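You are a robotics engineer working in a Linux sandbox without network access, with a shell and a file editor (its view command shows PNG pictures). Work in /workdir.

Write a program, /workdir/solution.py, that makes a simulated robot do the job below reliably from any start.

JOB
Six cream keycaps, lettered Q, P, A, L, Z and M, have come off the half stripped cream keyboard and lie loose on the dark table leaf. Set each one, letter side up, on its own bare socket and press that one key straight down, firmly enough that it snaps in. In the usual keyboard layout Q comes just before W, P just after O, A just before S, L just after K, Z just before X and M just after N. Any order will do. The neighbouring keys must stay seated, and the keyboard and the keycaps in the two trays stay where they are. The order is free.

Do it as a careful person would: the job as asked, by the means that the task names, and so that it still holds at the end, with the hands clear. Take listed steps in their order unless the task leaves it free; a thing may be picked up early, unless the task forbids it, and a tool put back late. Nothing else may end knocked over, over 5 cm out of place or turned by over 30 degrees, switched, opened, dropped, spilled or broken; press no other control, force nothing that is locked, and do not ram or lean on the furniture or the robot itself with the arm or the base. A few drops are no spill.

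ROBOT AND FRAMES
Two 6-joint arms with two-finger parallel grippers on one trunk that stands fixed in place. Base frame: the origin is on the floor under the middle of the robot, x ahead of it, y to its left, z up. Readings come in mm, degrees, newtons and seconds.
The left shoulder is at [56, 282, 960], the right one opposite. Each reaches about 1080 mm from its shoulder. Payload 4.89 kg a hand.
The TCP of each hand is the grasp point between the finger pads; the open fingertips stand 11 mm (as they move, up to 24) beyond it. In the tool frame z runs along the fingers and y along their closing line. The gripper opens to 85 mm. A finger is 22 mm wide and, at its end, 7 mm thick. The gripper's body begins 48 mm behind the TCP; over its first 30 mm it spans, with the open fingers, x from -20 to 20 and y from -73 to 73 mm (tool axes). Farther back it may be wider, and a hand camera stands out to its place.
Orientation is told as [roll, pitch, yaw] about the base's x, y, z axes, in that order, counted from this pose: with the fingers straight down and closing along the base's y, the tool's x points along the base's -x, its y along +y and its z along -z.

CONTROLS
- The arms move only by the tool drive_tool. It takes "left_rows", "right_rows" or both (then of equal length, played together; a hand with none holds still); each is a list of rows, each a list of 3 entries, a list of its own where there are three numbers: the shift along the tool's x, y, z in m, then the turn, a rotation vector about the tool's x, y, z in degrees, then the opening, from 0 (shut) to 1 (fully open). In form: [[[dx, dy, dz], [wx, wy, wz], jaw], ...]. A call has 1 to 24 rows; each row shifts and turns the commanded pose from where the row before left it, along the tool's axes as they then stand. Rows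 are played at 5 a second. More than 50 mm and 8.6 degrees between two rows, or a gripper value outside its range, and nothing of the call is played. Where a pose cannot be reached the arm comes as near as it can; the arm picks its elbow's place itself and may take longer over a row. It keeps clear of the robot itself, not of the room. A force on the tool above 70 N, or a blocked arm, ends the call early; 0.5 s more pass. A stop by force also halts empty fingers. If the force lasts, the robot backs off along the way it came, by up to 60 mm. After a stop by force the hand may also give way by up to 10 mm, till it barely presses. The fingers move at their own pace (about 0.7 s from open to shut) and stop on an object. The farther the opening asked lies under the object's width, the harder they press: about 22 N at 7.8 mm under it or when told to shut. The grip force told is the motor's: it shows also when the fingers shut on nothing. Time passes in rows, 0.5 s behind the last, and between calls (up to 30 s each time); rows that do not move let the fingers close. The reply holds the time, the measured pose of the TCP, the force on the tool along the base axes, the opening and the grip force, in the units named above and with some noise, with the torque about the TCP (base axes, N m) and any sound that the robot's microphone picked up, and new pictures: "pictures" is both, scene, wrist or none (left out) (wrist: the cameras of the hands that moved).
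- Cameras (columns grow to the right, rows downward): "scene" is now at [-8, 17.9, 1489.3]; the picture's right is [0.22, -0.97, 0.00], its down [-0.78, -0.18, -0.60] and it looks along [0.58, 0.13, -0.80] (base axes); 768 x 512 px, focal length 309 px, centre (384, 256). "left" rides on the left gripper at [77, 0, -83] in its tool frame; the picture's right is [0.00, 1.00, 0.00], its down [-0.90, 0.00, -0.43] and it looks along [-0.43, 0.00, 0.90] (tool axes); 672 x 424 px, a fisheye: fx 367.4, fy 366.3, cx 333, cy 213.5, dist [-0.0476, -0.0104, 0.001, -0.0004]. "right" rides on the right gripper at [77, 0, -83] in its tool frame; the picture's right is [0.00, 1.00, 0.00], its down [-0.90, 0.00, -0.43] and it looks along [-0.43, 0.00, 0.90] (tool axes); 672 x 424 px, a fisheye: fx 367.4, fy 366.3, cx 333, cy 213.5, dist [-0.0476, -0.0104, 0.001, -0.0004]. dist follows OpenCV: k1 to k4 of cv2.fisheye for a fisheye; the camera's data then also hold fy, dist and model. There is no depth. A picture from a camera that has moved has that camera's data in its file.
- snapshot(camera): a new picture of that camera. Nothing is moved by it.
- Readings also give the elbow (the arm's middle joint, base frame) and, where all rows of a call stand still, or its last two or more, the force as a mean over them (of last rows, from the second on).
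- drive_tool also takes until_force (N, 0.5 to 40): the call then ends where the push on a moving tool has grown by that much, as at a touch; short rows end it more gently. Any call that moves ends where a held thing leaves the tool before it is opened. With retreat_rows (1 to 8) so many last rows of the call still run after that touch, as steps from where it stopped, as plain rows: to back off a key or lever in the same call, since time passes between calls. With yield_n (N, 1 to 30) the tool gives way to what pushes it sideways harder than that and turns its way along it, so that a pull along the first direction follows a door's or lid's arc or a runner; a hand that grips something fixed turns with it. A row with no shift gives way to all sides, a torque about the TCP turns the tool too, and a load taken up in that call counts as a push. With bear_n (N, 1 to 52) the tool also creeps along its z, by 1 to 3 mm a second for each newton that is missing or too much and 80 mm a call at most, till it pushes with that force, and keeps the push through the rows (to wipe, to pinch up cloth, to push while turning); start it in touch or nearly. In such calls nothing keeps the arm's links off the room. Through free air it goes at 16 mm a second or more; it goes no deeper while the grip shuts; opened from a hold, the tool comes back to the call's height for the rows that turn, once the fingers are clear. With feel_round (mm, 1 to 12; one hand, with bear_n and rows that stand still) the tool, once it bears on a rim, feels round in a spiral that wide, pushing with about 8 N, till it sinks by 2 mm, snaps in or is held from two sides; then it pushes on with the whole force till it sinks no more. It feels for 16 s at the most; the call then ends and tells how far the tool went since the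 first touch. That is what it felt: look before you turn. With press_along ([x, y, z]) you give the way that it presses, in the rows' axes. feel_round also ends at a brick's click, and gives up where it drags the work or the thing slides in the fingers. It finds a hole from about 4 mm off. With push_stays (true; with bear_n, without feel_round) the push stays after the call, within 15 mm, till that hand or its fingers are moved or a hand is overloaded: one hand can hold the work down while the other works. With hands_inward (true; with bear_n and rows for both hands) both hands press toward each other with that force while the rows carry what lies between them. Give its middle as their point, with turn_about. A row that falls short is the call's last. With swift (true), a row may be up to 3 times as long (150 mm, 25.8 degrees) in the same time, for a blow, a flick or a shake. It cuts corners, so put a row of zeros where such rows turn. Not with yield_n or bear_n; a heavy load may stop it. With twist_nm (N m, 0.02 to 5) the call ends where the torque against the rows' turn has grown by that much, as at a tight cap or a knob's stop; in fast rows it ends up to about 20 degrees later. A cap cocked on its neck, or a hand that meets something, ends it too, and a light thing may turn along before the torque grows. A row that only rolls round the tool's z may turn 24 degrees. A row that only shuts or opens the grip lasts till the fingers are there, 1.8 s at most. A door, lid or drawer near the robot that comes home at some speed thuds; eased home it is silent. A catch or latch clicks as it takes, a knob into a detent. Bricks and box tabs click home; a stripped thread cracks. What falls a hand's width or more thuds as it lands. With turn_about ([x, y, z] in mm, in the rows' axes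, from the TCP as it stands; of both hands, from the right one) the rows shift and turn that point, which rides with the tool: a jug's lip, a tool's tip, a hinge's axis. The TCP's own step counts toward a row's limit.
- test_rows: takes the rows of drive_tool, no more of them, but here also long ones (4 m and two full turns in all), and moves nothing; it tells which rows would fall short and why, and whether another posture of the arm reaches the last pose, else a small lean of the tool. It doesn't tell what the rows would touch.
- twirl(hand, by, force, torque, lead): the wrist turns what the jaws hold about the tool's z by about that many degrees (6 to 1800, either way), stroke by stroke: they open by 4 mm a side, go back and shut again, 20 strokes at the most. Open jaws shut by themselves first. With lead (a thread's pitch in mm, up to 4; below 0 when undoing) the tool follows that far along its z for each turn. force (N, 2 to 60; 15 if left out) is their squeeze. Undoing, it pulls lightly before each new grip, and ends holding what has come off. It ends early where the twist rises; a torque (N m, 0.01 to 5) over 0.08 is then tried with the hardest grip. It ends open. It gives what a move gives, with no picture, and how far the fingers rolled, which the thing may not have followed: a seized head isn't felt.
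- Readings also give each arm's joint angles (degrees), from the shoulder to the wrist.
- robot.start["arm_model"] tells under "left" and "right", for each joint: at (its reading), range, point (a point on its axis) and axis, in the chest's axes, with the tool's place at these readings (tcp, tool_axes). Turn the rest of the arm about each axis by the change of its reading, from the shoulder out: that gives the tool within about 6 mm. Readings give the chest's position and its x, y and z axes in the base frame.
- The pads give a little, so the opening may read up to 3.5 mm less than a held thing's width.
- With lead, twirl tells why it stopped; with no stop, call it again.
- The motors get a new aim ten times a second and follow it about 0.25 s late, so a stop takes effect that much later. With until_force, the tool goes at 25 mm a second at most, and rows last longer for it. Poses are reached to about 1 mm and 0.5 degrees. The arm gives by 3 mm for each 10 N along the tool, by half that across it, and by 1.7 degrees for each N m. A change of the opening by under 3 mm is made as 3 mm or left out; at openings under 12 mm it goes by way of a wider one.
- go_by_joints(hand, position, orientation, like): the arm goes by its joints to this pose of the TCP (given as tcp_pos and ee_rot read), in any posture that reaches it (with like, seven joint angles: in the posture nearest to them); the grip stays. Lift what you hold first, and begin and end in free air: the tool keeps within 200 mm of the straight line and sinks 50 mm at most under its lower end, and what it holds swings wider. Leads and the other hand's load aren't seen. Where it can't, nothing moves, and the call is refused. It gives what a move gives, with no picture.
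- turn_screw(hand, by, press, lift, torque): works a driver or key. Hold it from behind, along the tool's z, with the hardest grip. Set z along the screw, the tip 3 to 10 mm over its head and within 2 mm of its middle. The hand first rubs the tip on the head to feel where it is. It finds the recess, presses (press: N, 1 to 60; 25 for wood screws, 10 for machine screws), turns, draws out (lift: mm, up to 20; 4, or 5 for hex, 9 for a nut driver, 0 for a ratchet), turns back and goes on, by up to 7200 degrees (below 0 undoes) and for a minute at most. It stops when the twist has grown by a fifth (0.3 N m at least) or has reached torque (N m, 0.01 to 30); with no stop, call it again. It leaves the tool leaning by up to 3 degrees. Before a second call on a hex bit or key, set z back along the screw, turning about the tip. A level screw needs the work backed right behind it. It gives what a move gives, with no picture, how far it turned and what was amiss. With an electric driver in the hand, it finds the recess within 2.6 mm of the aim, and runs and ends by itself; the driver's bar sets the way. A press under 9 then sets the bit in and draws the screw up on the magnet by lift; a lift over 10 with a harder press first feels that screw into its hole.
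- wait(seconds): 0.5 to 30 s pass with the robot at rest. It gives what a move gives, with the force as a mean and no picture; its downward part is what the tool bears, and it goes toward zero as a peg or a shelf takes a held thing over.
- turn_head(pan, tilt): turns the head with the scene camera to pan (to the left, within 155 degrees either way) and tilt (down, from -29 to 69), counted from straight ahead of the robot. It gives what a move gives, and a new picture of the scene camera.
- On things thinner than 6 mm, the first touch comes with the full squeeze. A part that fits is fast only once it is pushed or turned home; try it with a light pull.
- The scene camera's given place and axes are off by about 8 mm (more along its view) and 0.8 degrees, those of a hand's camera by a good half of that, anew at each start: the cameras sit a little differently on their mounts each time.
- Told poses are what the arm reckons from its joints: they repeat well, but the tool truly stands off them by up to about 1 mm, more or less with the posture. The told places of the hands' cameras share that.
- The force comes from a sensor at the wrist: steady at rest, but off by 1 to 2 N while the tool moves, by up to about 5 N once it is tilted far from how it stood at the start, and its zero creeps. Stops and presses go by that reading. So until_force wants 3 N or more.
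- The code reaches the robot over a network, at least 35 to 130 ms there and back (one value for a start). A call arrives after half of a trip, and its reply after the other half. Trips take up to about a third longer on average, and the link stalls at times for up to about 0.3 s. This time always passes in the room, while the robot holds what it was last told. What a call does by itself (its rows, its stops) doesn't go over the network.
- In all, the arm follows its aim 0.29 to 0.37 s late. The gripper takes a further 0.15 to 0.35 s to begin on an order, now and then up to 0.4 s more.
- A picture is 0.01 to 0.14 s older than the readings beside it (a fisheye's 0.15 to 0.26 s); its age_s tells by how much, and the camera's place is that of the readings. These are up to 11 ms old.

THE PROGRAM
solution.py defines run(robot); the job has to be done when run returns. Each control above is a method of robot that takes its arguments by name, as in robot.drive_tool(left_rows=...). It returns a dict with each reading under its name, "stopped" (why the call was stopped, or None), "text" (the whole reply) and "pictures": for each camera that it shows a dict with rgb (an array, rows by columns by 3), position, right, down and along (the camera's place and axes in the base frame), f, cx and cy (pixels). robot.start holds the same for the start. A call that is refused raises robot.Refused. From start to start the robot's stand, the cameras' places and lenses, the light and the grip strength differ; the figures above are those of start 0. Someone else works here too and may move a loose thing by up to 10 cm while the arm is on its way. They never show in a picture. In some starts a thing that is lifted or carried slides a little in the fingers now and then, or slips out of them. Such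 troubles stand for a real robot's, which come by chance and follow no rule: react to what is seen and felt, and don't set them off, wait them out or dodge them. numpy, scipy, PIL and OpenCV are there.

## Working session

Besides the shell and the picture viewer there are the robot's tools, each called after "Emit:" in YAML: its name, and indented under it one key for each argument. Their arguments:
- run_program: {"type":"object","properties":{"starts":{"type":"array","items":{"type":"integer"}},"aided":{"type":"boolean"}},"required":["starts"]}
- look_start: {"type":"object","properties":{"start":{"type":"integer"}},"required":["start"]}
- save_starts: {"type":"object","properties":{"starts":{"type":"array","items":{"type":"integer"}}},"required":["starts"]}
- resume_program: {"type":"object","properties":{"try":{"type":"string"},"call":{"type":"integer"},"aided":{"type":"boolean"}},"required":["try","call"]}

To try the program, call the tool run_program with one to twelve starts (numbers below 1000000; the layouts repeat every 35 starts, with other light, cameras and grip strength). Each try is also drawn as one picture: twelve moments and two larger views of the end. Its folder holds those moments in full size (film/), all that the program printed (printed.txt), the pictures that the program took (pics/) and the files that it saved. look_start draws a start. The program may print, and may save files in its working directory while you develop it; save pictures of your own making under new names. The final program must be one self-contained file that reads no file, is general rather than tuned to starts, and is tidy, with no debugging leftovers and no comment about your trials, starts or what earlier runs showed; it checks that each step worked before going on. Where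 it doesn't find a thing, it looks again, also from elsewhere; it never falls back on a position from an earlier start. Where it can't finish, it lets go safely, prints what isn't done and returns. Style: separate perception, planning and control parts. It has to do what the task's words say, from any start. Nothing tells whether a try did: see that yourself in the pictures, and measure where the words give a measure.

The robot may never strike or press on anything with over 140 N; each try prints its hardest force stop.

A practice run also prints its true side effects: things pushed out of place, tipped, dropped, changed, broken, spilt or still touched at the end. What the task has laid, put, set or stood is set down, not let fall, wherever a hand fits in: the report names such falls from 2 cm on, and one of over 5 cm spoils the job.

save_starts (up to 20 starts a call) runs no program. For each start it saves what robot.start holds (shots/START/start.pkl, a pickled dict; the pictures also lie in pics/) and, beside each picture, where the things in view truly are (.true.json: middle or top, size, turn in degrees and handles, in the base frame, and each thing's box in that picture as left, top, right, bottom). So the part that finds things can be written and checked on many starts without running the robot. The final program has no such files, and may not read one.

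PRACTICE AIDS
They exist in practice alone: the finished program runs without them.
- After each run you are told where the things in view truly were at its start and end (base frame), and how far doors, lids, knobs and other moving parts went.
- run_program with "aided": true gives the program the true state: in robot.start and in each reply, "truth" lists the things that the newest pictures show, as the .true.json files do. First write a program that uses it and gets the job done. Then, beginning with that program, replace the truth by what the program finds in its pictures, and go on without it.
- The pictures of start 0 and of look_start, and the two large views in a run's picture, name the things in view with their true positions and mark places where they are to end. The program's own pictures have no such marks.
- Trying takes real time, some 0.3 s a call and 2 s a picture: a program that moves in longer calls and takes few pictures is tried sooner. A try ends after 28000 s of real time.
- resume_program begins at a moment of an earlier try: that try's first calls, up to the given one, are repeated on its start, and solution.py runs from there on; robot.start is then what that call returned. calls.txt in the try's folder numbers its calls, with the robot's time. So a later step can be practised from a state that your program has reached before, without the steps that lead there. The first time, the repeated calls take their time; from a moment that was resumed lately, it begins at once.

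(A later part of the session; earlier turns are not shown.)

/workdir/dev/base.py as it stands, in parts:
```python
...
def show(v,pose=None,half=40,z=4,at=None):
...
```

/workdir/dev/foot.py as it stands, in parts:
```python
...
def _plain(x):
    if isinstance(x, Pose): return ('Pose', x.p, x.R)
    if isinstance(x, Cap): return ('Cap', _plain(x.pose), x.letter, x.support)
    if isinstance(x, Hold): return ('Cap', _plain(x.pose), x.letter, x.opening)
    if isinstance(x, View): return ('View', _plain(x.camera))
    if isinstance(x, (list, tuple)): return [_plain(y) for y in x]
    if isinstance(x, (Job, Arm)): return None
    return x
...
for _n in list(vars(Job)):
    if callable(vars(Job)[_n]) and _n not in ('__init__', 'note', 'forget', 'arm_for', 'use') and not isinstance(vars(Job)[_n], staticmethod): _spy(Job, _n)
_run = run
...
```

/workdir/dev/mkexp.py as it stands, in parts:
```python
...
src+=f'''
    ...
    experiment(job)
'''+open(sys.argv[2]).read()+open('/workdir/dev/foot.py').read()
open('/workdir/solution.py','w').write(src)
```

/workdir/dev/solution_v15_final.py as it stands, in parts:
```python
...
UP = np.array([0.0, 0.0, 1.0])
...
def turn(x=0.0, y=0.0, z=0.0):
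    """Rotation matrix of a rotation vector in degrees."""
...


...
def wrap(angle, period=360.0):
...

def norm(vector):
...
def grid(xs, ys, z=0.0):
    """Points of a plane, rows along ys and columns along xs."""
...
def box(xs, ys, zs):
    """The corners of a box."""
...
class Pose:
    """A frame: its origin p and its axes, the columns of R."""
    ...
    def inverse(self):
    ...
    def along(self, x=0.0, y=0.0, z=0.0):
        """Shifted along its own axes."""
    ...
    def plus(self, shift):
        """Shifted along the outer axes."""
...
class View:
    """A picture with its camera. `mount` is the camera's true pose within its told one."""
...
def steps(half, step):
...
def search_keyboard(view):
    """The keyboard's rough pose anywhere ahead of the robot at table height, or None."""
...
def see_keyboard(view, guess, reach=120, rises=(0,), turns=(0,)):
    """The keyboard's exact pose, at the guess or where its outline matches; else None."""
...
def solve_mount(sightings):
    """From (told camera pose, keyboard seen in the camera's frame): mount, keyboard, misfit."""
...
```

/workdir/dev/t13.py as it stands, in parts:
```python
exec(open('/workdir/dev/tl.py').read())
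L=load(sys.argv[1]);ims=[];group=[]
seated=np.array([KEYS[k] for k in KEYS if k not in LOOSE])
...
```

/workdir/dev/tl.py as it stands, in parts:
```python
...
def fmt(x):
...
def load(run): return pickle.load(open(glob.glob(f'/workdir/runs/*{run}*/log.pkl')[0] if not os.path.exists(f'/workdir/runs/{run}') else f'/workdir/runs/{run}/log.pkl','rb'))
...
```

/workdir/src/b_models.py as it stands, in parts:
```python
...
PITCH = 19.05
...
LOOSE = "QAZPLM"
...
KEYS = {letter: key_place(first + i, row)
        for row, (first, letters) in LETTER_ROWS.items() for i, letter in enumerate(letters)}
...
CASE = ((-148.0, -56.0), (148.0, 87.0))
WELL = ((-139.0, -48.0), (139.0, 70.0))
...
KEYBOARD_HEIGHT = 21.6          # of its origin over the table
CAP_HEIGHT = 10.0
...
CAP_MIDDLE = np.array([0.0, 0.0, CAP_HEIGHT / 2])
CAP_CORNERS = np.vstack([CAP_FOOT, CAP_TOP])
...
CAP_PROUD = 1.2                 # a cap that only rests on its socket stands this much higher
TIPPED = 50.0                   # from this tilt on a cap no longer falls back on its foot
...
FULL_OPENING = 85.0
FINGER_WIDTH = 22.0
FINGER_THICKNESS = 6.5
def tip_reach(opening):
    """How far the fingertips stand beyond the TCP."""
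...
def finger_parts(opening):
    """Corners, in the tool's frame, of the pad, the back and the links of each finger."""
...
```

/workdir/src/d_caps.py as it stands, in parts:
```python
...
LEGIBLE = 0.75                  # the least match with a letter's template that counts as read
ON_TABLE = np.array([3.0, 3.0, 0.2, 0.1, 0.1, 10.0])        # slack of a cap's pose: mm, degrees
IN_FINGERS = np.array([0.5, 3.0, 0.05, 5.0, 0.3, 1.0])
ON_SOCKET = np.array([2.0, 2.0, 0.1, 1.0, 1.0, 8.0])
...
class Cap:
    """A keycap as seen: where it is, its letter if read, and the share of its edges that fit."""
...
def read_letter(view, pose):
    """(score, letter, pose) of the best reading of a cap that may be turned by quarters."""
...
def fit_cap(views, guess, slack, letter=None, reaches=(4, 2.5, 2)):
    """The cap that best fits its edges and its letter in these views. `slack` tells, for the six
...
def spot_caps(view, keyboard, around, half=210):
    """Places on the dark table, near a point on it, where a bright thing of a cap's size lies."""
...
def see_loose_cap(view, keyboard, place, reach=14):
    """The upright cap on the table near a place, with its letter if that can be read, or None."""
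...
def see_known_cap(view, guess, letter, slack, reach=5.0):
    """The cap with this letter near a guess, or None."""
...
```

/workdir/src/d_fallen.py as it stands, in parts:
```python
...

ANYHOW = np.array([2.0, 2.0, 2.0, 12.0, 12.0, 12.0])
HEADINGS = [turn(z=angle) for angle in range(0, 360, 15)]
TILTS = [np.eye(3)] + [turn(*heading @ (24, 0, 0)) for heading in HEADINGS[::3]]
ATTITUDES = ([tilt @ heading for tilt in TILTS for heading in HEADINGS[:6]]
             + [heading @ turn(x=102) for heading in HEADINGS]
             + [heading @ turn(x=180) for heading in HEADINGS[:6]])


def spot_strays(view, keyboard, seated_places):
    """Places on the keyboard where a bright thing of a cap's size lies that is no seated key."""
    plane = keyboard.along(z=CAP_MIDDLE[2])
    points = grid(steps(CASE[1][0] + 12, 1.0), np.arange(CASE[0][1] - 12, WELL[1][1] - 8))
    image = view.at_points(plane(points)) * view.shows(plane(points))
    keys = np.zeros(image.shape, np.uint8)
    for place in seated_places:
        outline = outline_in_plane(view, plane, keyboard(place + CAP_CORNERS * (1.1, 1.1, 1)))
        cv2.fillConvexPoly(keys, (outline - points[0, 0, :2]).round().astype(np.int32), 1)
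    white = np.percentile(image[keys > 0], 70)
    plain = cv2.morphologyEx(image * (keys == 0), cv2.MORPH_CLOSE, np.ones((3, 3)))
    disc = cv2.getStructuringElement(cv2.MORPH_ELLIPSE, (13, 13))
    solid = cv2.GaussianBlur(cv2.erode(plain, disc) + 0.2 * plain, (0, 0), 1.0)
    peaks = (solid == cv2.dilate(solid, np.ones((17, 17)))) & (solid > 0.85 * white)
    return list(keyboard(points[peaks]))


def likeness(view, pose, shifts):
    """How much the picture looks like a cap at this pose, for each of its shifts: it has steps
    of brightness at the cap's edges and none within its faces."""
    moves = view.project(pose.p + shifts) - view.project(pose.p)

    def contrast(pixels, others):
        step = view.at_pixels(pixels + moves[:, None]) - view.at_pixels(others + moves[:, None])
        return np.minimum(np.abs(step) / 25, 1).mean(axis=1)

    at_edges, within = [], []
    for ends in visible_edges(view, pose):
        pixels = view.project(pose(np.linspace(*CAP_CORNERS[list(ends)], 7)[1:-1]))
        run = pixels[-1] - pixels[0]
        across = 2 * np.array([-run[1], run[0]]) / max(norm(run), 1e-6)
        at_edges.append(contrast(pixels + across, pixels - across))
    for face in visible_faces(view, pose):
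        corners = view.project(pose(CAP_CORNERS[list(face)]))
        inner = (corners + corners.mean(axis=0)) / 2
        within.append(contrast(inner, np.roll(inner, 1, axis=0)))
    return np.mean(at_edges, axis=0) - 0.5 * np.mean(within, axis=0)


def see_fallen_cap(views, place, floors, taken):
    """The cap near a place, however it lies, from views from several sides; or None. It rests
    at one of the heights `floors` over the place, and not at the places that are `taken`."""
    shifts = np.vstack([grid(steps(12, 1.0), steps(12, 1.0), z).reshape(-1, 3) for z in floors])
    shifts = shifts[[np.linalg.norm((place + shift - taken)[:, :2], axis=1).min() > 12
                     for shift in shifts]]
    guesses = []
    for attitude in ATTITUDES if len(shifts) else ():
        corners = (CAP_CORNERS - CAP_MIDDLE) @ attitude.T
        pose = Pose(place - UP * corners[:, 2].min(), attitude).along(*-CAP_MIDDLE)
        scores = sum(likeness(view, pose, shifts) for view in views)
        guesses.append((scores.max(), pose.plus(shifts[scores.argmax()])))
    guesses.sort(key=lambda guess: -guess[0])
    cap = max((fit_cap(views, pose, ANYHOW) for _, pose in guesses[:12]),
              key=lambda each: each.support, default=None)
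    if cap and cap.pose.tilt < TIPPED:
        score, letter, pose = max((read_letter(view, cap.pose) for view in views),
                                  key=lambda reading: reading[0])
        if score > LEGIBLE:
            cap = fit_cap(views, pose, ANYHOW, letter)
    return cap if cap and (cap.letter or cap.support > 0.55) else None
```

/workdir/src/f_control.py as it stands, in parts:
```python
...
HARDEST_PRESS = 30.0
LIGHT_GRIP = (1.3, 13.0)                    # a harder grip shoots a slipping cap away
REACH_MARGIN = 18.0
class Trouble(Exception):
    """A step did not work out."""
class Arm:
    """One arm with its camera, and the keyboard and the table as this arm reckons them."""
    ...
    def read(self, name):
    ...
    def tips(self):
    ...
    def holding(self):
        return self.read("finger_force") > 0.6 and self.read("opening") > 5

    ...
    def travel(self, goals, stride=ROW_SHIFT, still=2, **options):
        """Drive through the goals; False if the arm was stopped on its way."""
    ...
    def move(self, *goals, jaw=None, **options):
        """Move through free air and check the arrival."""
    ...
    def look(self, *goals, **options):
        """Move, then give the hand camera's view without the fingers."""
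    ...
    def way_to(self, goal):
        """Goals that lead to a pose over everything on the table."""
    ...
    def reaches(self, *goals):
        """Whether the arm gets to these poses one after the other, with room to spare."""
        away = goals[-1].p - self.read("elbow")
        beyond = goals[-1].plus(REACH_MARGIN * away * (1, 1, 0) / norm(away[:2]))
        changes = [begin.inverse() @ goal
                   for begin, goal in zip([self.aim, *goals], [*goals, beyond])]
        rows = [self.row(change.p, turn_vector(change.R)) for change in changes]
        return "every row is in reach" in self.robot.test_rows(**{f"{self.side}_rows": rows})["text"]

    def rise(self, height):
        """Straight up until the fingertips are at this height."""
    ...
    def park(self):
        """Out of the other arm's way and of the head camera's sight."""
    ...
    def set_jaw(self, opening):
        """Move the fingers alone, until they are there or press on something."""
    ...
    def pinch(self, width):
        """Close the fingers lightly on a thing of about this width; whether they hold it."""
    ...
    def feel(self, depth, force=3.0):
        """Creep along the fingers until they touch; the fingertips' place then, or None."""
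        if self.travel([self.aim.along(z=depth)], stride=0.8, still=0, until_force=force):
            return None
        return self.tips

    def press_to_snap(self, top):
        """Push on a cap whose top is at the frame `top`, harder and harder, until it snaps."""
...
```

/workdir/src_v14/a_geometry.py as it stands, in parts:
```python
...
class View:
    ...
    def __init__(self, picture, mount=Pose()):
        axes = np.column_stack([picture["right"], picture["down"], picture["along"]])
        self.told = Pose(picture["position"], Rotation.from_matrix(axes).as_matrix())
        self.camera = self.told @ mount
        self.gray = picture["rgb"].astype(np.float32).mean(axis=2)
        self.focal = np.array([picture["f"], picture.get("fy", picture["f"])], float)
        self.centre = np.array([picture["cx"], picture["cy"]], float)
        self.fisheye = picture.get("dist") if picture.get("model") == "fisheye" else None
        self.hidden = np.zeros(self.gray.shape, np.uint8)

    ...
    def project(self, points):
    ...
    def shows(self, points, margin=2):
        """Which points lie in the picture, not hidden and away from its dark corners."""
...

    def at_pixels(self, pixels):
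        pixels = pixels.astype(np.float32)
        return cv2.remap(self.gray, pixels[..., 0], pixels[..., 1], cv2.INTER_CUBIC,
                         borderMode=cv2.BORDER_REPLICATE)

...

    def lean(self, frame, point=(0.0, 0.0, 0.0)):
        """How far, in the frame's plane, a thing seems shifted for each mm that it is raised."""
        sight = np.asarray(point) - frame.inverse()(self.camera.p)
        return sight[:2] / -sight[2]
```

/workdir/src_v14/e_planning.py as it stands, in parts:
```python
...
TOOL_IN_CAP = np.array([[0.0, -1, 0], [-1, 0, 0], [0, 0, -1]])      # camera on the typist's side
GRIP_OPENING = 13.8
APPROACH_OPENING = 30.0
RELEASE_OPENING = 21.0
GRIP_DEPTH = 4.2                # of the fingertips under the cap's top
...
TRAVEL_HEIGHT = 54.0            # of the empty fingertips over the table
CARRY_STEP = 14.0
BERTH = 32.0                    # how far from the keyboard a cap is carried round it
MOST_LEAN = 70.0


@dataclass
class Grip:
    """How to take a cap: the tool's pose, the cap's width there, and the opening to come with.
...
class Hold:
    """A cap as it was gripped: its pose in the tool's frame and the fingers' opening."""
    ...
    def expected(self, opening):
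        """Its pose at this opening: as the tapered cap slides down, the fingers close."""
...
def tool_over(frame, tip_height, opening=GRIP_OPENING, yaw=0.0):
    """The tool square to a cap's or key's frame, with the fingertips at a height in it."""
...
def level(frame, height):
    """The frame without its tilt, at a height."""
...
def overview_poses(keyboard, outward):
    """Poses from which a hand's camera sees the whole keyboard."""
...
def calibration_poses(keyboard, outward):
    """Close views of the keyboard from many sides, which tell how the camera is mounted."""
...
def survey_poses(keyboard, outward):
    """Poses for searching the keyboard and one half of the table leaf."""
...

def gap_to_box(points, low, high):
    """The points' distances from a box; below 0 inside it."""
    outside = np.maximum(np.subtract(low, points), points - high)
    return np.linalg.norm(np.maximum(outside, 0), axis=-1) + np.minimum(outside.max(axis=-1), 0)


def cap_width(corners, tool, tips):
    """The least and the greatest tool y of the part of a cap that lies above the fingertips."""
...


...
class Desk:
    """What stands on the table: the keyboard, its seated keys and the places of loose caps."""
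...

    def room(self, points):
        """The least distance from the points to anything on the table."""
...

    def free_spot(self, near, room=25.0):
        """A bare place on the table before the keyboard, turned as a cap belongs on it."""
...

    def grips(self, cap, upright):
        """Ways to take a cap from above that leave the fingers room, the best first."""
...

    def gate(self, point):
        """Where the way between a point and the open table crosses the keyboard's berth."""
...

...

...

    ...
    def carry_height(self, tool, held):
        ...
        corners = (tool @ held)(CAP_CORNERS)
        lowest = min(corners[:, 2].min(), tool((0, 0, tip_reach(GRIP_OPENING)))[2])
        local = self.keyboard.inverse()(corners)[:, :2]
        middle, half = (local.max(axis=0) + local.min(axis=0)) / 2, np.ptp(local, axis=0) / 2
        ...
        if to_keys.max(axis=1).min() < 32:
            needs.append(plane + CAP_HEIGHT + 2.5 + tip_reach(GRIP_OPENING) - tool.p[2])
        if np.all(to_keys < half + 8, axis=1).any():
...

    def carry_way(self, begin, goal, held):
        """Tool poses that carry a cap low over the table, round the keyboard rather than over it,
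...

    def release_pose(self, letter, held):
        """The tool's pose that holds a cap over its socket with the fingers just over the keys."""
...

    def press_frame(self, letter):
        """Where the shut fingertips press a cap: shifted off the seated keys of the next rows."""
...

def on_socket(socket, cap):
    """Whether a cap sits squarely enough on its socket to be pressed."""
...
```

View /workdir/dev/m.png

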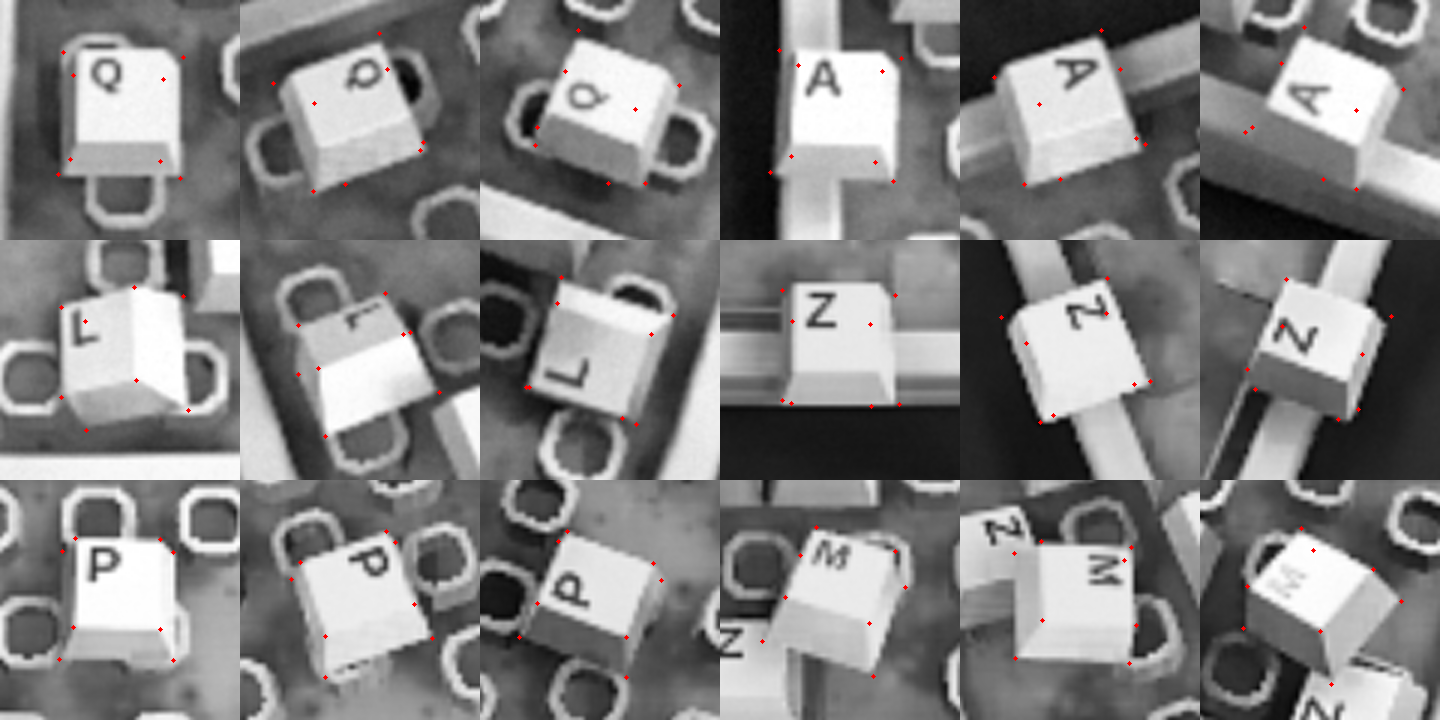

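```bash
cd /workdir && python - <<'E'
s=open('src/d_fallen.py').read()
old=s[s.index('ANYHOW ='):s.index('def spot_strays')]
new='''ANYHOW = np.array([2.0, 2.0, 2.0, 12.0, 12.0, 12.0])
HEADINGS = [turn(z=angle) for angle in range(0, 360, 15)]
TILTS = [np.eye(3)] + [turn(*heading @ (24, 0, 0)) for heading in HEADINGS[::3]]
LETTER_UP = [tilt @ heading for tilt in TILTS for heading in HEADINGS[:6]]
ON_ITS_SIDE = [heading @ turn(x=102) for heading in HEADINGS]
ON_ITS_TOP = [heading @ turn(x=180) for heading in HEADINGS[:6]]


'''
s=s.replace(old,new)
old=s[s.index('def see_fallen_cap'):]
new='''def fit_attitudes(views, place, shifts, attitudes):
    """The caps that fit best among those that rest in these attitudes at shifts of a place."""
    guesses = []
    for attitude in attitudes:
        corners = (CAP_CORNERS - CAP_MIDDLE) @ attitude.T
        pose = Pose(place - UP * corners[:, 2].min(), attitude).along(*-CAP_MIDDLE)
        scores = sum(likeness(view, pose, shifts) for view in views)
        guesses.append((scores.max(), pose.plus(shifts[scores.argmax()])))
    guesses.sort(key=lambda guess: -guess[0])
    caps = [fit_cap(views, pose, ANYHOW) for _, pose in guesses[:5]]
    return sorted(caps, key=lambda cap: -cap.support)


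def see_fallen_cap(views, place, floors, taken):
    """The cap near a place, however it lies, from views from several sides; or None. It rests
    at one of the heights `floors` over the place, and not at the places that are `taken`."""
    shifts = np.vstack([grid(steps(12, 1.0), steps(12, 1.0), z).reshape(-1, 3) for z in floors])
    shifts = shifts[np.linalg.norm((place + shifts[:, None] - taken)[..., :2], axis=2).min(1) > 12]
    if len(shifts) == 0:
        return None
    caps = fit_attitudes(views, place, shifts, LETTER_UP)
    for cap in caps[:3]:
        score, letter, pose = max((read_letter(view, cap.pose) for view in views),
                                  key=lambda reading: reading[0])
        if score > LEGIBLE and cap.support > 0.4:
            return fit_cap(views, pose, ANYHOW, letter)
    for attitudes in (ON_ITS_SIDE, ON_ITS_TOP):
        caps += fit_attitudes(views, place, shifts, attitudes)
    cap = max(caps, key=lambda each: each.support)
    return cap if cap.support > 0.6 else None
'''
s=s.replace(old,new)
s=s.replace("np.arange(CASE[0][1] - 12, WELL[1][1] - 8))","np.arange(CASE[0][1] - 12, WELL[1][1] - 15))").replace("0.85 * white","0.93 * white")
open('src/d_fallen.py','w').write(s)

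s=open('src/e_planning.py').read()
s=s.replace('''MOST_LEAN = 70.0
''','''ROLL = (25.0, -47.0)            # the hand's lean before and after it rolls a tipped cap over
''')
old=s[s.index('def cap_width('):s.index('@dataclass\nclass Desk')]
new='''def cap_width(corners, tool):
    """The least and the greatest tool y of the part of a cap that lies above the fingertips."""
    local = tool.inverse()(corners)
    shares = np.linspace(0, 1, 21)[:, None, None, None]
    points = (local[:, None] * shares + local[None] * (1 - shares)).reshape(-1, 3)
    across = points[points[:, 2] <= tip_reach(GRIP_OPENING) + 0.01, 1]
    return across.min(), across.max()


def hand_points(opening):
    """Points, in the tool's frame, of the fingertips, the gripper's body and the camera."""
    inner, tip = opening / 2, tip_reach(opening)
    half = np.vstack([box(steps(FINGER_WIDTH / 2, 5.5), inner + np.array([0, 3, FINGER_THICKNESS]),
                          (tip,)),
                      box((-8, 0, 8), (inner + 12, inner + 15), (tip - 4, tip - 20)),
                      box((-20, 20), (25, 50, 73), (-48,)), box((60, 80, 100), (0, 25), (-62,))])
    return np.vstack([half, half * (1, -1, 1)])


def grip_choices(cap, table):
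    """For a cap: the level or tilted frame at its highest point that a grip is square to, and the
    grip's possible yaws, depths and lean in that frame."""
    if cap.tilt < TIPPED:
        return cap.along(z=CAP_HEIGHT), range(-165, 181, 15), (GRIP_DEPTH, 3.0), 0.0
    corners = cap(CAP_CORNERS)
    top, foot = corners[:, 2].max(), max(corners[:, 2].min(), table)
    axis = min(cap.R.T[:2], key=lambda each: abs(each[2]))
    heading = np.degrees(np.arctan2(axis[1], axis[0]))
    if (turn(z=heading) @ (0, -1, 0)) @ cap.R[:, 2] < 0:
        heading += 180          # with the camera where its top points, one roll rights the cap
    frame = Pose((*cap(CAP_MIDDLE)[:2], top), turn(z=heading))
    return frame, (0, 90, -90, 180), (max(top - foot - 7, 3.0), 3.0), ROLL[0]


'''
s=s.replace(old,new)
old=s[s.index('    def grips(self'):s.index('    def gate(self')]
new='''    def grips(self, cap):
        """Ways to take a cap that leave the hand room, the best first."""
        top, yaws, depths, lean = grip_choices(cap, self.table)
        options = []
        for yaw, shift, spare, depth in product(yaws, (0, 4, -4, 7, -7), (10, 5), depths):
            frame = top @ Pose((0, 0, -depth), turn(z=yaw)) @ Pose((0, shift, 0), turn(x=lean))
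            low, high = cap_width(cap(CAP_CORNERS), tool_over(frame, 0))
            tool = tool_over(frame, 0, high - low).along(y=(low + high) / 2)
            opening = high - low + spare
            cost = (abs(wrap(yaw, 90)) + 8 * (yaw != 0) + 4 * (abs(yaw) == 90) + abs(shift)
                    + (10 - spare) + 2 * (depths[0] - depth)
                    + 4 * max(0.0, abs(wrap(frame.heading - self.keyboard.heading)) - 110)
                    + 40 * max(0.0, 1.5 - self.room(tool(hand_points(opening)))))
            regular = yaw == shift == lean == 0 and depth == GRIP_DEPTH and cap.tilt < 10
            options.append((cost, Grip(tool, high - low, opening, regular)))
        return [grip for cost, grip in sorted(options, key=lambda option: option[0]) if cost < 110]

'''
s=s.replace(old,new)
s=s.replace('''        lowest = min(corners[:, 2].min(), tool((0, 0, tip_reach(GRIP_OPENING)))[2])
''','''        tips = tool(finger_parts(GRIP_OPENING)[0] * (1, 0, 1))[:, 2].min()
        lowest = min(corners[:, 2].min(), tips)
''').replace('''needs.append(plane + CAP_HEIGHT + 2.5 + tip_reach(GRIP_OPENING) - tool.p[2])''','''needs.append(plane + CAP_HEIGHT + 1.5 - tips)''')
s=s.replace('''    def release_pose(self''','''    def aside_pose(self, spot, held, lean):
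        """The tool's pose that holds a cap over a spot, with the hand square to it and leaning."""
        axes = spot.R @ turn(x=lean) @ TOOL_IN_CAP
        return Pose(spot.p - axes @ held(CAP_MIDDLE), axes)

    def release_pose(self''')
old=s[s.index('def on_socket('):]
new='''def on_socket(socket, cap, shift=1.3, angle=6.0):
    """Whether a cap sits on a socket, to within a shift and a turn."""
    offset = socket.inverse() @ cap
    return norm(offset.p[:2]) < shift and abs(offset.heading) < angle and offset.tilt < 10
'''
s=s.replace(old,new)
open('src/e_planning.py','w').write(s)

s=open('src/f_control.py').read()
s=s.replace('self.read("finger_force") > 0.6 and','self.read("finger_force") > 0.45 and').replace('LIGHT_GRIP = (1.3, 13.0)','LIGHT_GRIP = (1.5, 13.0)')
s=s.replace('''        """Creep along the fingers until they touch; the fingertips' place then, or None."""
        if self.travel([self.aim.along(z=depth)], stride=0.8''','''        """Creep down until the hand touches; the fingertips' place then, or None."""
        if self.travel([self.aim.plus(-UP * depth)], stride=0.8''')
s=s.replace('''        return "every row is in reach" in self.robot.test_rows(**{f"{self.side}_rows": rows})["text"]
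''','''        verdict = self.robot.test_rows(**{f"{self.side}_rows": rows})["text"]
        return "every row is in reach" in verdict
''')
open('src/f_control.py','w').write(s)
E
cat > src/g_job.py <<'E'
# ---------------------------------------------------------------------------------------------
# The job
# ---------------------------------------------------------------------------------------------

MOST_ROUNDS = 36
MOST_FAILURES = 3               # with a cap at one place
MOST_SEARCHES = 2               # in a row that find nothing
HEAD_TURNS = ((0, 42), (0, 55), (25, 42), (-25, 42))


class Job:
    def __init__(self, robot):
        self.robot = robot
        self.arms = [Arm(robot, side) for side in ("left", "right")]
        self.arm = None
        self.hold = None
        self.rough_keyboard = None
        self.seated = set(KEYS) - set(LOOSE)
        self.places = []
        self.failures = []

    @property
    def missing(self):
        return [letter for letter in KEYS if letter not in self.seated]

    @property
    def desk(self):
        return Desk(self.arm.keyboard, self.arm.table, self.seated, self.places)

    def do(self):
        upset, searches = False, 0
        for _ in range(MOST_ROUNDS):
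            try:
                if upset:
                    upset = False
                    self.recover()
                if not self.missing or searches == MOST_SEARCHES:
                    return
                if self.rough_keyboard is None:
                    self.find_keyboard()
                if self.open_places:
                    self.fit_next()
                else:
                    searches = 0 if self.search() else searches + 1
            except (Trouble, self.robot.Refused) as trouble:
                print(f"Trouble: {str(trouble).split(';')[0]}.")
                upset = True

    # Getting ready

    def find_keyboard(self):
        for arm in self.arms:
            arm.park()
            arm.keyboard = None
        for pan, tilt in HEAD_TURNS:
            view = View(self.robot.turn_head(pan=pan, tilt=tilt)["pictures"]["scene"])
            self.rough_keyboard = search_keyboard(view)
            if self.rough_keyboard:
                return
        raise Trouble("the keyboard is not in sight")

    def use(self, arm):
        """Make this the working arm, with its camera calibrated."""
        if self.arm not in (arm, None):
            self.arm.park()
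        self.arm = arm
        if arm.keyboard is None:
            self.calibrate()
            self.survey_near()
            self.touch_table()

    def calibrate(self):
        arm = self.arm
        for pose in overview_poses(self.rough_keyboard, arm.outward):
            view = arm.look(pose, jaw=FULL_OPENING)
            keyboard = see_keyboard(view, self.rough_keyboard, 130, steps(72, 8), steps(4, 2))
            if keyboard:
                break
        else:
            self.rough_keyboard = None
            raise Trouble(f"the {arm.side} camera does not find the keyboard")
        sightings = []
        for pose in calibration_poses(keyboard, arm.outward):
            view = arm.look(pose)
            seen = see_keyboard(view, keyboard, 30, steps(8, 4))
            if seen:
                sightings.append((view.told, view.camera.inverse() @ seen))
        if len(sightings) < 5:
            raise Trouble(f"the {arm.side} camera lost sight of the keyboard")
        mount, keyboard, misfit = solve_mount(sightings)
        if misfit > 1.5:
            raise Trouble(f"the views of the {arm.side} camera do not agree")
        arm.mount, arm.keyboard, arm.table = mount, keyboard, keyboard.p[2] - KEYBOARD_HEIGHT
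        self.rough_keyboard = keyboard

    def touch_table(self):
        """Feel the table's true height, and correct the camera's height by it."""
        arm = self.arm
        spot = self.desk.free_spot(arm.keyboard.along(x=-100 * arm.outward).p)
        arm.move(*arm.way_to(tool_over(spot, 20)), tool_over(spot, 4), jaw=GRIP_OPENING)
        felt = arm.feel(9)
        if felt is not None and abs(felt[2] - arm.table) < 3.5:
            correction = UP * (felt[2] - arm.table)
            told = View(self.robot.start["pictures"][arm.side]).told.R
            arm.mount = arm.mount.plus(correction @ told)
            arm.keyboard, arm.table = arm.keyboard.plus(correction), felt[2]
        arm.rise(arm.table + TRAVEL_HEIGHT)

    def update_keyboard(self, view):
        """Take the keyboard's exact place from a close view; trouble if it has been moved."""
        known, seen = self.arm.keyboard, see_keyboard(view, self.arm.keyboard, 110)
        if seen is None or norm(seen.p - known.p) > 6:
            raise Trouble("the keyboard is not seen where it was")
        self.arm.keyboard = seen

    # Finding the caps

    @property
    def open_places(self):
        return [place for place in self.places if self.failures_at(place) < MOST_FAILURES]

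    def failures_at(self, place):
        return sum(same_place(place, other) for other in self.failures)

    def note(self, place):
        self.forget(place)
        self.places.append(place)

    def forget(self, place):
        self.places = [other for other in self.places if not same_place(place, other)]

    def survey(self, pose):
        """Look at the table from a pose and note the places of the caps that show."""
        arm = self.arm
        view = arm.look(*arm.way_to(pose), jaw=FULL_OPENING)
        for place in spot_caps(view, arm.keyboard, np.append(pose.p[:2], arm.table)):
            self.note(place)
        return view

    def survey_near(self):
        """Survey the keyboard and the working arm's half of the leaf."""
        arm = self.arm
        over_keyboard, beside = survey_poses(arm.keyboard, arm.outward)[:2]
        view = self.survey(over_keyboard)
        seen = see_keyboard(view, arm.keyboard)
        if seen is None or norm((seen.p - arm.keyboard.p)[:2]) > 5:
            self.rough_keyboard = None
            raise Trouble("the keyboard has been moved")
        for place in spot_strays(view, arm.keyboard, self.desk.seated_places):
            self.note(place)
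        self.survey(beside)

    def search(self):
        """Survey both halves of the leaf until a cap shows; whether one does."""
        for further in (None, 2, 3, 4):
            for arm in sorted(self.arms, key=lambda each: (each.keyboard is not None,
                                                           each is not self.arm)):
                surveyed = arm.keyboard is None
                self.use(arm)
                if further:
                    self.survey(survey_poses(arm.keyboard, arm.outward)[further])
                elif not surveyed:
                    self.survey_near()
                if self.open_places:
                    return True
        return False

    def inspect(self, place):
        """The loose cap at a place, from close by; from more sides unless it stands upright on
        the table with a legible letter."""
        arm, desk, views = self.arm, self.desk, []
        on_table = not desk.on_keyboard(place)
        for yaw in (0, 70, -70):
            frame = Pose(place, turn(z=arm.keyboard.heading + yaw))
            pose = tool_over(frame.along(y=10), TRAVEL_HEIGHT if on_table else TRAVEL_HEIGHT - 10)
            views.append(arm.look(*arm.way_to(pose), jaw=INSPECT_OPENING))
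            ground = np.append(place[:2], arm.table)
            cap = see_loose_cap(views[-1], arm.keyboard, ground) if on_table else None
            if cap and cap.letter in self.missing:
                return cap
        cap = see_fallen_cap(views, place, (0,) if on_table else (-6, -4, -2, 0, 2),
                             arm.keyboard(desk.seated_places))
        if cap is None:
            raise Trouble("no cap lies where one was seen")
        if on_table and cap.pose.tilt < TIPPED and cap.letter not in self.missing:
            raise Trouble("a cap shows none of the missing letters")
        return cap

    # Fitting a cap

    def arm_for(self, place):
        """The arm on the side of a place; in the middle, the working arm."""
        if abs(place[1]) < 30:
            return self.arm
        return self.arms[0 if place[1] > 0 else 1]

    def fit_next(self):
        """Bring the handiest loose cap one step nearer to being seated."""
        place = min(self.open_places, key=lambda each: (
            self.failures_at(each), not self.desk.on_keyboard(each),
            self.arm_for(each) is not self.arm, each[0]))
        self.use(self.arm_for(place))
        first_try = self.failures_at(place) == 0
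        self.forget(place)
        self.failures.append(place)
        cap = self.inspect(place)
        self.forget(cap.pose(CAP_MIDDLE))
        if cap.letter not in self.missing:
            self.pick(cap)
            self.set_aside(place, ROLL if cap.pose.tilt > TIPPED else (0,))
        elif first_try and on_socket(self.desk.socket(cap.letter), cap.pose, 4.5, 16):
            self.seat(cap.letter)
        else:
            self.bring(cap)
        self.failures.pop()

    def bring(self, cap):
        """Take a cap to its socket; or to a spot where this or the other arm can take it anew."""
        arm = self.arm
        socket = tool_over(self.desk.socket(cap.letter), CAP_HEIGHT)
        in_reach = arm.reaches(socket)
        grip = self.pick(cap)
        if not in_reach:
            self.set_aside(socket.p * (1, 0, 1))
            self.use(self.arms[1 - self.arms.index(arm)])
        elif not grip.regular:
            self.set_aside(cap.pose.p)
        else:
            self.set_on_socket()
            self.seat(cap.letter)

    def pick(self, cap):
        """Take a loose cap by the top of its sides; gives the grip."""
        arm, pose = self.arm, cap.pose
        grip = next((each for each in self.desk.grips(pose)[:8] if arm.reaches(each.tool)), None)
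        if grip is None:
            raise Trouble("the fingers have no room at a cap")
        hover = grip.tool.along(z=-12)
        above = hover.plus(UP * (arm.aim.p[2] - hover.p[2]))
        view = arm.look(above, hover, jaw=grip.opening)
        if cap.letter and not self.desk.on_keyboard(pose.p):
            seen = see_known_cap(view, pose, cap.letter, ON_TABLE)
            if seen is None:
                raise Trouble(f"{cap.letter} has been moved")
            pose = level(seen.pose, arm.table)
        held = grip.tool.inverse() @ cap.pose
        tool = pose @ held.inverse()
        arm.move(tool.along(z=-7), tool, stride=4, until_force=6)
        if not arm.pinch(grip.width):
            raise Trouble("the fingers missed a cap")
        held.p[2] = (arm.pose.inverse() @ pose).p[2]
        self.hold = Hold(cap.letter, held, arm.read("opening"))
        return grip

    def carry(self, goal):
        """Carry the held cap to just over a goal; gives the view from there."""
        way = self.desk.carry_way(self.arm.aim, goal, self.hold.pose)
        return self.arm.look(*way, stride=CARRY_STEP + 1)

    def let_go(self, opening):
        self.arm.set_jaw(opening)
        self.hold = None

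    def see_held(self, view):
        """The held cap's pose in the tool's frame."""
        arm, hold = self.arm, self.hold
        guess = arm.pose @ hold.expected(arm.read("opening"))
        cap = see_known_cap(view, guess, hold.letter, IN_FINGERS)
        if cap is None:
            raise Trouble(f"{hold.letter} is not seen in the fingers")
        return arm.pose.inverse() @ cap.pose

    def set_on_socket(self):
        """Carry the held cap over its socket, aim by eye, and let it go just over the socket."""
        letter = self.hold.letter
        view = self.carry(self.desk.release_pose(letter, self.hold.pose))
        self.update_keyboard(view)
        goal = self.desk.release_pose(letter, self.see_held(view))
        self.arm.move(goal.along(z=-1), goal, stride=3, until_force=4)
        self.let_go(RELEASE_OPENING)

    def set_aside(self, near, leans=(0,)):
        """Put the held cap down on a free spot of the table, after leaning the hand as listed."""
        arm, desk = self.arm, self.desk
        spot = desk.free_spot(near)
        for lean in leans:
            self.carry(desk.aside_pose(spot, self.hold.pose, lean))
        if arm.feel(11) is not None:
            self.note(spot.p)
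        self.let_go(APPROACH_OPENING)
        arm.rise(arm.table + TRAVEL_HEIGHT)

    def seat(self, letter):
        """Square up a cap that rests on its socket, press it home and check it."""
        for _ in range(4):
            socket, cap = self.see_on_socket(letter, CAP_PROUD)
            if on_socket(socket, cap):
                break
            self.slide(socket, socket.inverse() @ cap)
        else:
            raise Trouble(f"{letter} does not come square on its socket")
        self.press_home(letter)
        if not on_socket(*self.see_on_socket(letter, 0), shift=2):
            raise Trouble(f"{letter} sits askew")
        self.seated.add(letter)

    def see_on_socket(self, letter, height):
        """Where a cap belongs at a height over its socket, and where it is seen."""
        arm = self.arm
        pose = tool_over(self.desk.socket(letter), CAP_HEIGHT + 13)
        view = arm.look(pose, jaw=RELEASE_OPENING, still=3)
        self.update_keyboard(view)
        socket = self.desk.socket(letter).along(z=height)
        cap = see_known_cap(view, socket, letter, ON_SOCKET)
        if cap is None:
            raise Trouble(f"{letter} is not seen on its socket")
        return socket, cap.pose

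    def slide(self, socket, offset):
        """Draw a cap that rests off its socket onto it, under the shut fingertips."""
        arm = self.arm
        resting = socket @ level(offset, 0)
        arm.move(tool_over(resting, CAP_HEIGHT + 6, 0), jaw=0, still=3)
        if arm.feel(9) is not None:
            arm.travel([socket @ resting.inverse() @ arm.aim], stride=0.7)
        arm.move(arm.aim.along(z=-8))

    def press_home(self, letter):
        arm = self.arm
        frame = self.desk.press_frame(letter)
        arm.move(tool_over(frame, CAP_HEIGHT + 8, 0), jaw=0, still=3)
        arm.move(tool_over(frame, CAP_HEIGHT + CAP_PROUD + 2, 0), stride=3)
        snapped = arm.press_to_snap(frame.along(z=CAP_HEIGHT + CAP_PROUD))
        arm.move(tool_over(frame, CAP_HEIGHT + 14, 0))
        if not snapped:
            raise Trouble(f"{letter} did not snap in")

    # Troubles and the end

    def free_hand(self):
        """Put down what the working hand still holds, and lift the hand clear."""
        arm = self.arm
        if arm is None or arm.keyboard is None:
            return False
        holding = arm.holding
        arm.rise(arm.tips[2] + 5)
        if self.hold and (holding or arm.holding):
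            self.set_aside(arm.aim.p)
        self.hold = None
        arm.rise(arm.table + TRAVEL_HEIGHT)
        return True

    def recover(self):
        if self.free_hand() and self.rough_keyboard:
            self.survey_near()

    def finish(self):
        """Bring both hands clear and tell how the job stands."""
        arms = sorted(self.arms, key=lambda each: each is not self.arm)
        for step in (self.free_hand, *(arm.park for arm in arms)):
            try:
                step()
            except (Trouble, self.robot.Refused) as trouble:
                print(f"Trouble: {trouble}.")
        if any("pop" in sound for arm in self.arms for sound in arm.sounds):
            print("A key was heard to pop and may no longer be seated.")
        print(f"Not seated: {', '.join(self.missing)}." if self.missing else "All caps are seated.")


def run(robot):
    job = Job(robot)
    job.do()
    job.finish()
E
python - <<'E'
s=open('/workdir/src/e_planning.py').read()
s=s.replace('''APPROACH_OPENING = 30.0
''','''INSPECT_OPENING = 45.0
APPROACH_OPENING = 30.0
''')
s=s.replace('''def gap_to_box(''','''def same_place(place, other):
    return norm((place - other)[:2]) < 14


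def gap_to_box(''')
s=s.replace('''    def room(self, points):''','''    def on_keyboard(self, place):
        return place[2] > self.table + 8

    def room(self, points):''')
open('/workdir/src/e_planning.py','w').write(s)
s=open('/workdir/dev/foot.py').read()
s=s.replace("'arm_for', 'use')","'arm_for', 'use', 'failures_at')").replace("    if isinstance(x, View)","    if isinstance(x, Grip): return [_plain(x.tool), float(x.width), bool(x.regular)]\n    if isinstance(x, View)")
open('/workdir/dev/foot.py','w').write(s)
E
python dev/t13.py 016_start9; bash dev/build.sh dev
```

```text
Q Q[838.7 170.9 801.9 h-91.0 t5.5]s0.94 1.8
    [[-121.0, 12.0], [139.0, 54.0]]
A A[812.5 188.2 801.9 h-93.6 t6.5]s0.86 1.8
    [[-139.0, -13.0], [-121.0, 13.0], [138.0, 54.0]]
L L[792.7 134.9 796.8 h-91.4 t32.9]s0.92 1.6
    [[-86.0, -34.0], [-137.0, -14.0], [-121.0, 13.0], [139.0, 54.0]]
Z Z[774.4 20.7 798.5 h-91.2 t5.2]s0.88 1.8
    [[30.0, -53.0], [-85.0, -34.0], [-136.0, -14.0], [-119.0, 13.0]]
P P[813.6 -29.7 799.6 h-90.6 t5.6]s0.87 1.8
    [[30.0, -54.0], [-86.0, -34.0], [-137.0, -14.0], [80.0, -14.0], [-122.0, 13.0]]
M M[800.2 9.8 801.4 h-108.3 t11.2]s0.89 1.8
    [[26.0, -41.0], [-85.0, -34.0], [42.0, -24.0], [-136.0, -14.0], [80.0, -13.0], [-120.0, 13.0]]
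1519 lines; long: [1513]
```

```bash
cd /workdir && cat > dev/t14.py <<'E'
exec(open('/workdir/dev/tl.py').read())
src=open('/workdir/src/d_fallen.py').read()
src=src[src.index('def spot_strays'):src.index('def likeness')].replace('0.93 * white','0.75 * white').replace('return list(keyboard(points[peaks]))','return [(round(float(s/white),2),p[:2].tolist()) for s,p in zip(solid[peaks],points[peaks])]')
exec(src)
for d in sorted(glob.glob('/workdir/runs/01[2456]*')):
    L=load(d.split('/')[-1]);out=[]
    done=set();sv=[]
    for i,(k,n,a,r) in enumerate(L):
        if k=='fn' and n=='press_home': sv.append((i,a[1]))
    for i,n,v,a,r in views(L):
        if n=='spot_caps' and abs(a[1][1]-a[0].p[1])<60 and a[1][0]>760:
            seated=np.array([KEYS[k] for k in KEYS if k not in LOOSE or any(j<i and l==k for j,l in sv)])
            out.append(sorted(spot_strays(v,a[0],seated))[::-1][:2 if '016' not in d else 7])
    print(d.split('/')[-1],out if '016' not in d else out[-1])
E
python dev/t14.py | sed 's/\.0,/,/g; s/\.0\]/]/g' | cut -c1-230
```

```text
012_start1 []
012_start2 []
012_start3 []
012_start4 []
012_start5 []
012_start6 []
012_start7 [[(0.87, [140, 54]), (0.84, [-137, -22])], [(0.82, [-137, -23]), (0.8, [107, 54])], [(0.83, [-137, -23]), (0.77, [94, -22])], [(0.81, [-137, -22]), (0.8, [109, 54])], [(0.84, [-137, -20]), (0.78, [36, -52])], [(0.82, [-
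012_start8 []
014_start1 [[(0.97, [139, 54]), (0.9, [94, -18])], [(0.94, [140, 54]), (0.88, [-137, 54])], [(0.91, [140, 54]), (0.85, [-137, 54])], [(0.8, [-137, -23]), (0.79, [41, -40])], [(0.8, [42, -53]), (0.8, [-137, -21])], [(0.9, [94, -16]
014_start2 [[(1.05, [139, 54]), (0.98, [127, 54])], [(0.89, [140, 54]), (0.87, [1, 54])]]
014_start5 [[(1.1, [139, 54]), (0.98, [119, 54])], [(0.87, [-137, 54]), (0.81, [42, -41])]]
014_start7 [[(0.91, [139, 54]), (0.88, [94, -18])], [(0.85, [140, 54]), (0.83, [-137, 54])], [(0.82, [41, -52]), (0.82, [-137, -36])]]
015_start0 [[(0.91, [139, 54]), (0.91, [94, -18])], [(0.89, [-137, 54]), (0.87, [140, 54])]]
015_start10 [[(0.89, [95, -18]), (0.88, [39, -41])], [(0.89, [140, 54]), (0.87, [-1, 54])]]
015_start11 [[(0.9, [140, 54]), (0.87, [94, -18])], [(0.85, [-138, -18]), (0.79, [94, -22])]]
015_start12 [[(0.91, [139, 54]), (0.87, [119, 54])], [(0.87, [-138, 54]), (0.87, [-138, -23])]]
015_start13 [[(0.87, [94, -18]), (0.83, [41, -52])], [(0.81, [140, 54]), (0.8, [-138, 54])]]
015_start3 [[(0.94, [140, 54]), (0.9, [94, -19])], [(0.84, [95, -21]), (0.79, [43, -41])]]
015_start4 [[(1.01, [139, 54]), (0.98, [102, 54])], [(0.97, [140, 54]), (0.89, [-137, 54])]]
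015_start6 [[(0.97, [140, 54]), (0.95, [95, -18])], [(0.91, [65, 54]), (0.85, [-137, 54])]]
015_start8 [[(0.98, [138, 54]), (0.93, [121, 54])], [(1.02, [-137, 54]), (0.89, [-137, -21])]]
015_start9 [[(0.91, [94, -18]), (0.89, [139, 54])], [(0.86, [-137, 54]), (0.82, [94, -22])], [(0.95, [139, 54]), (0.91, [94, -18])]]
016_start9 [(1.11, [42, -24]), (1.11, [-120, 13]), (1.08, [-136, -14]), (1.06, [80, -13]), (1.06, [-85, -34]), (0.93, [26, -41]), (0.92, [27, -52])]
```

```bash
cd /workdir && python - <<'E'
s=open('src/a_geometry.py').read()
s=s.replace('''        self.gray = picture["rgb"].astype(np.float32).mean(axis=2)
''','''        self.gray = picture["rgb"].astype(np.float32).mean(axis=2)
        self.blue = picture["rgb"][..., 2].astype(np.float32)
''')
old=s[s.index('    def at_pixels('):s.index('    def lean(')]
new='''    def at_pixels(self, pixels, blue=False):
        pixels = pixels.astype(np.float32)
        return cv2.remap(self.blue if blue else self.gray, pixels[..., 0], pixels[..., 1],
                         cv2.INTER_CUBIC, borderMode=cv2.BORDER_REPLICATE)

    def at_points(self, points, blue=False):
        """The brightness, or that of the blue light alone, at a grid of points in space."""
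        return self.at_pixels(self.project(points), blue)

'''
s=s.replace(old,new)
open('src/a_geometry.py','w').write(s)
s=open('src/d_fallen.py').read()
s=s.replace("image = view.at_points(plane(points)) * view.shows(plane(points))","image = view.at_points(plane(points), blue=True) * view.shows(plane(points))").replace("WELL[1][1] - 15))","2.5 * PITCH))").replace("where a bright thing of a cap's size","where a white thing of a cap's size")
open('src/d_fallen.py','w').write(s)
E
sed -i "s/0.75 \* white/0.7 * white/; s/01\[2456\]/01[456]/" dev/t14.py; python dev/t14.py | sed 's/\.0,/,/g; s/\.0\]/]/g; s/\.5\]/]/g' | cut -c1-170
```

```text
014_start1 [[(0.83, [34, -52]), (0.82, [93, -18])], [(0.73, [-137, -24]), (0.72, [41, -41])], [(0.74, [-137, -24]), (0.72, [42, -41])], [(0.73, [41, -41]), (0.72, [-137, 
014_start2 [[(0.81, [94, -19]), (0.77, [145, 43])], [(0.74, [94, -22]), (0.72, [44, -53])]]
014_start5 [[(0.86, [145, 41]), (0.84, [94, -19])], [(0.74, [42, -41]), (0.73, [-138, -25])]]
014_start7 [[(0.8, [94, -18]), (0.79, [145, 42])], [(0.74, [43, -53]), (0.74, [-137, -25])], [(0.76, [40, -52]), (0.74, [-137, -36])]]
015_start0 [[(0.84, [94, -18]), (0.83, [145, 43])], [(0.77, [40, -53]), (0.74, [95, -21])]]
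015_start10 [[(0.81, [95, -18]), (0.8, [146, 44])], [(0.73, [-137, -23]), (0.7, [42, -41])]]
015_start11 [[(0.8, [145, 44]), (0.8, [94, -18])], [(0.77, [-138, -19]), (0.73, [94, -22])]]
015_start12 [[(0.8, [32, -52]), (0.75, [145, 43])], [(0.79, [42, -53]), (0.79, [-138, -23])]]
015_start13 [[(0.8, [94, -18]), (0.77, [41, -52])], [(0.72, [-138, -22])]]
015_start3 [[(0.83, [145, 43]), (0.83, [94, -19])], [(0.78, [95, -21]), (0.72, [42, -41])]]
015_start4 [[(0.83, [94, -19]), (0.78, [37, -53])], [(0.8, [-138, -23]), (0.74, [40, -53])]]
015_start6 [[(0.92, [94, -19]), (0.91, [31, -53])], [(0.76, [95, -22]), (0.73, [-137, -19])]]
015_start8 [[(0.78, [93, -19]), (0.77, [37, -42])], [(0.8, [-137, -21]), (0.75, [43, -54])]]
015_start9 [[(0.83, [94, -19]), (0.8, [145, 42])], [(0.75, [94, -22]), (0.73, [43, -54])], [(0.83, [94, -18]), (0.8, [145, 41])]]
016_start9 [(1.1, [-121, 13]), (1.09, [42, -24]), (1.07, [-136, -14]), (1.04, [80, -13]), (1, [-85, -34]), (0.91, [26, -41])]
```

```bash
cd /workdir && python - <<'E'
s=open('src/d_fallen.py').read()
s=s.replace("0.93 * white","0.86 * white")
open('src/d_fallen.py','w').write(s)
s=open('src/g_job.py').read()
s=s.replace('''            self.calibrate()
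            self.survey_near()
''','''            self.calibrate()
            self.survey_near(for_strays=False)
''').replace('''    def survey_near(self):
        """Survey the keyboard and the working arm's half of the leaf."""''','''    def survey_near(self, for_strays=True):
        """Survey the working arm's half of the leaf, and the keyboard for caps fallen on it."""''').replace('''        for place in spot_strays(view, arm.keyboard, self.desk.seated_places):
''','''        for place in spot_strays(view, arm.keyboard, self.desk.seated_places) if for_strays else ():
''')
open('src/g_job.py','w').write(s)
E
cat > dev/t15.py <<'E'
exec(open('/workdir/dev/tl.py').read())
L=load('016_start9');group=[]
seated=np.array([KEYS[k] for k in KEYS if k not in LOOSE])
P={'P':[(110,-18),(105,15),(100,-45),(75,22)],'Z':[(0,-45),(62,-50),(50,-15)],'Q':[(-135,-23),(-112,42),(-140,43)],'A':[(-115,-40),(-140,-45)]}
for i,n,v,a,r in views(L):
    if n=='see_mark':
        group.append(v)
        if len(group)==3:
            kb=a[0]
            for p in P.get(a[2],[]):
                place=kb((*p,0));shifts = np.vstack([grid(steps(12, 1.0), steps(12, 1.0), z).reshape(-1, 3) for z in (-6,-4,-2,0,2)])
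                shifts = shifts[np.linalg.norm((place + shifts[:, None] - kb(seated))[..., :2], axis=2).min(1) > 12]
                print(p,[round(fit_attitudes(group,place,shifts,A)[0].support,2) for A in (LETTER_UP,ON_ITS_SIDE,ON_ITS_TOP)],fmt(see_fallen_cap(group,place,(-6,-4,-2,0,2),kb(seated))))
            group=[]
E
python dev/t15.py
cat > dev/x_roll.py <<'E'
def experiment(job):
    ky=round(job.rough_keyboard.p[1]/50)*50
    for a,(x,y),yaw,times in [(0,(730,230),0,1),(0,(790,300),0,2),(1,(730,-230),0,1),(1,(850,-230),0,2)]:
        job.use(job.arms[a]);arm=job.arm
        place=np.array([x,y+ky,arm.table])
        for t in range(times):
            cap=job.inspect(place) if t==0 else Cap(pose_after)
            if t==0:
                top=cap.pose.along(z=CAP_HEIGHT-3.5)@Pose(R=turn(x=ROLL[0]))
                tool=tool_over(top.plus(UP*1.0),0);w=14.0
            else:
                cap=job.inspect(place)
                g=[g for g in job.desk.grips(cap.pose)]
                g=[e for e in g if (e.tool.R[:,0]@cap.pose.R[:,2])<0 and abs(e.tool.R[:,1]@cap.pose.R[:,2])<.3][0];tool=g.tool;w=g.width
            arm.move(tool.along(z=-12).plus(UP*30),tool.along(z=-12),jaw=w+10)
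            arm.move(tool,stride=4,until_force=6)
            arm.pinch(w)
            job.hold=Hold(None,tool.inverse()@cap.pose,w)
            job.places=[p for p in job.places if norm(p-place)>20]
            job.set_aside(np.array([730,(y+ky)*(.9 if times==1 else .5),0]),ROLL)
            place=job.desk.free_spot(np.array([730,(y+ky)*(.9 if times==1 else .5),0])).p if not job.places else job.places[-1]
            pose_after=Pose()
        try: job.inspect(place)
        except Trouble as e: print(e)
E
python dev/mkexp.py 015_start9 dev/x_roll.py
```

```text
(-135, -23) [0.37, 0.45, 0.47] None
(-112, 42) [0.52, 0.48, 0.53] None
(-140, 43) [0.51, 0.48, 0.45] None
(-115, -40) [0.54, 0.51, 0.59] None
(-140, -45) [0.59, 0.43, 0.66] None[794.5 178.9 800.4 h3.8 t164.1]s0.66
(0, -45) [0.5, 0.57, 0.67] None[790.9 41.5 800.5 h2.8 t173.0]s0.67
(62, -50) [0.45, 0.59, 0.69] None[785.9 -19.1 802.8 h0.7 t149.5]s0.69
(50, -15) [0.61, 0.57, 0.59] None[811.5 -3.6 803.4 h79.4 t29.6]s0.61
(110, -18) [0.5, 0.48, 0.44] None
(105, 15) [0.54, 0.51, 0.67] None[852.2 -55.6 804.2 h83.9 t169.8]s0.67
(100, -45) [0.53, 0.54, 0.7] None[786.8 -63.3 799.8 h0.0 t170.5]s0.70
(75, 22) [0.47, 0.52, 0.57] None
```

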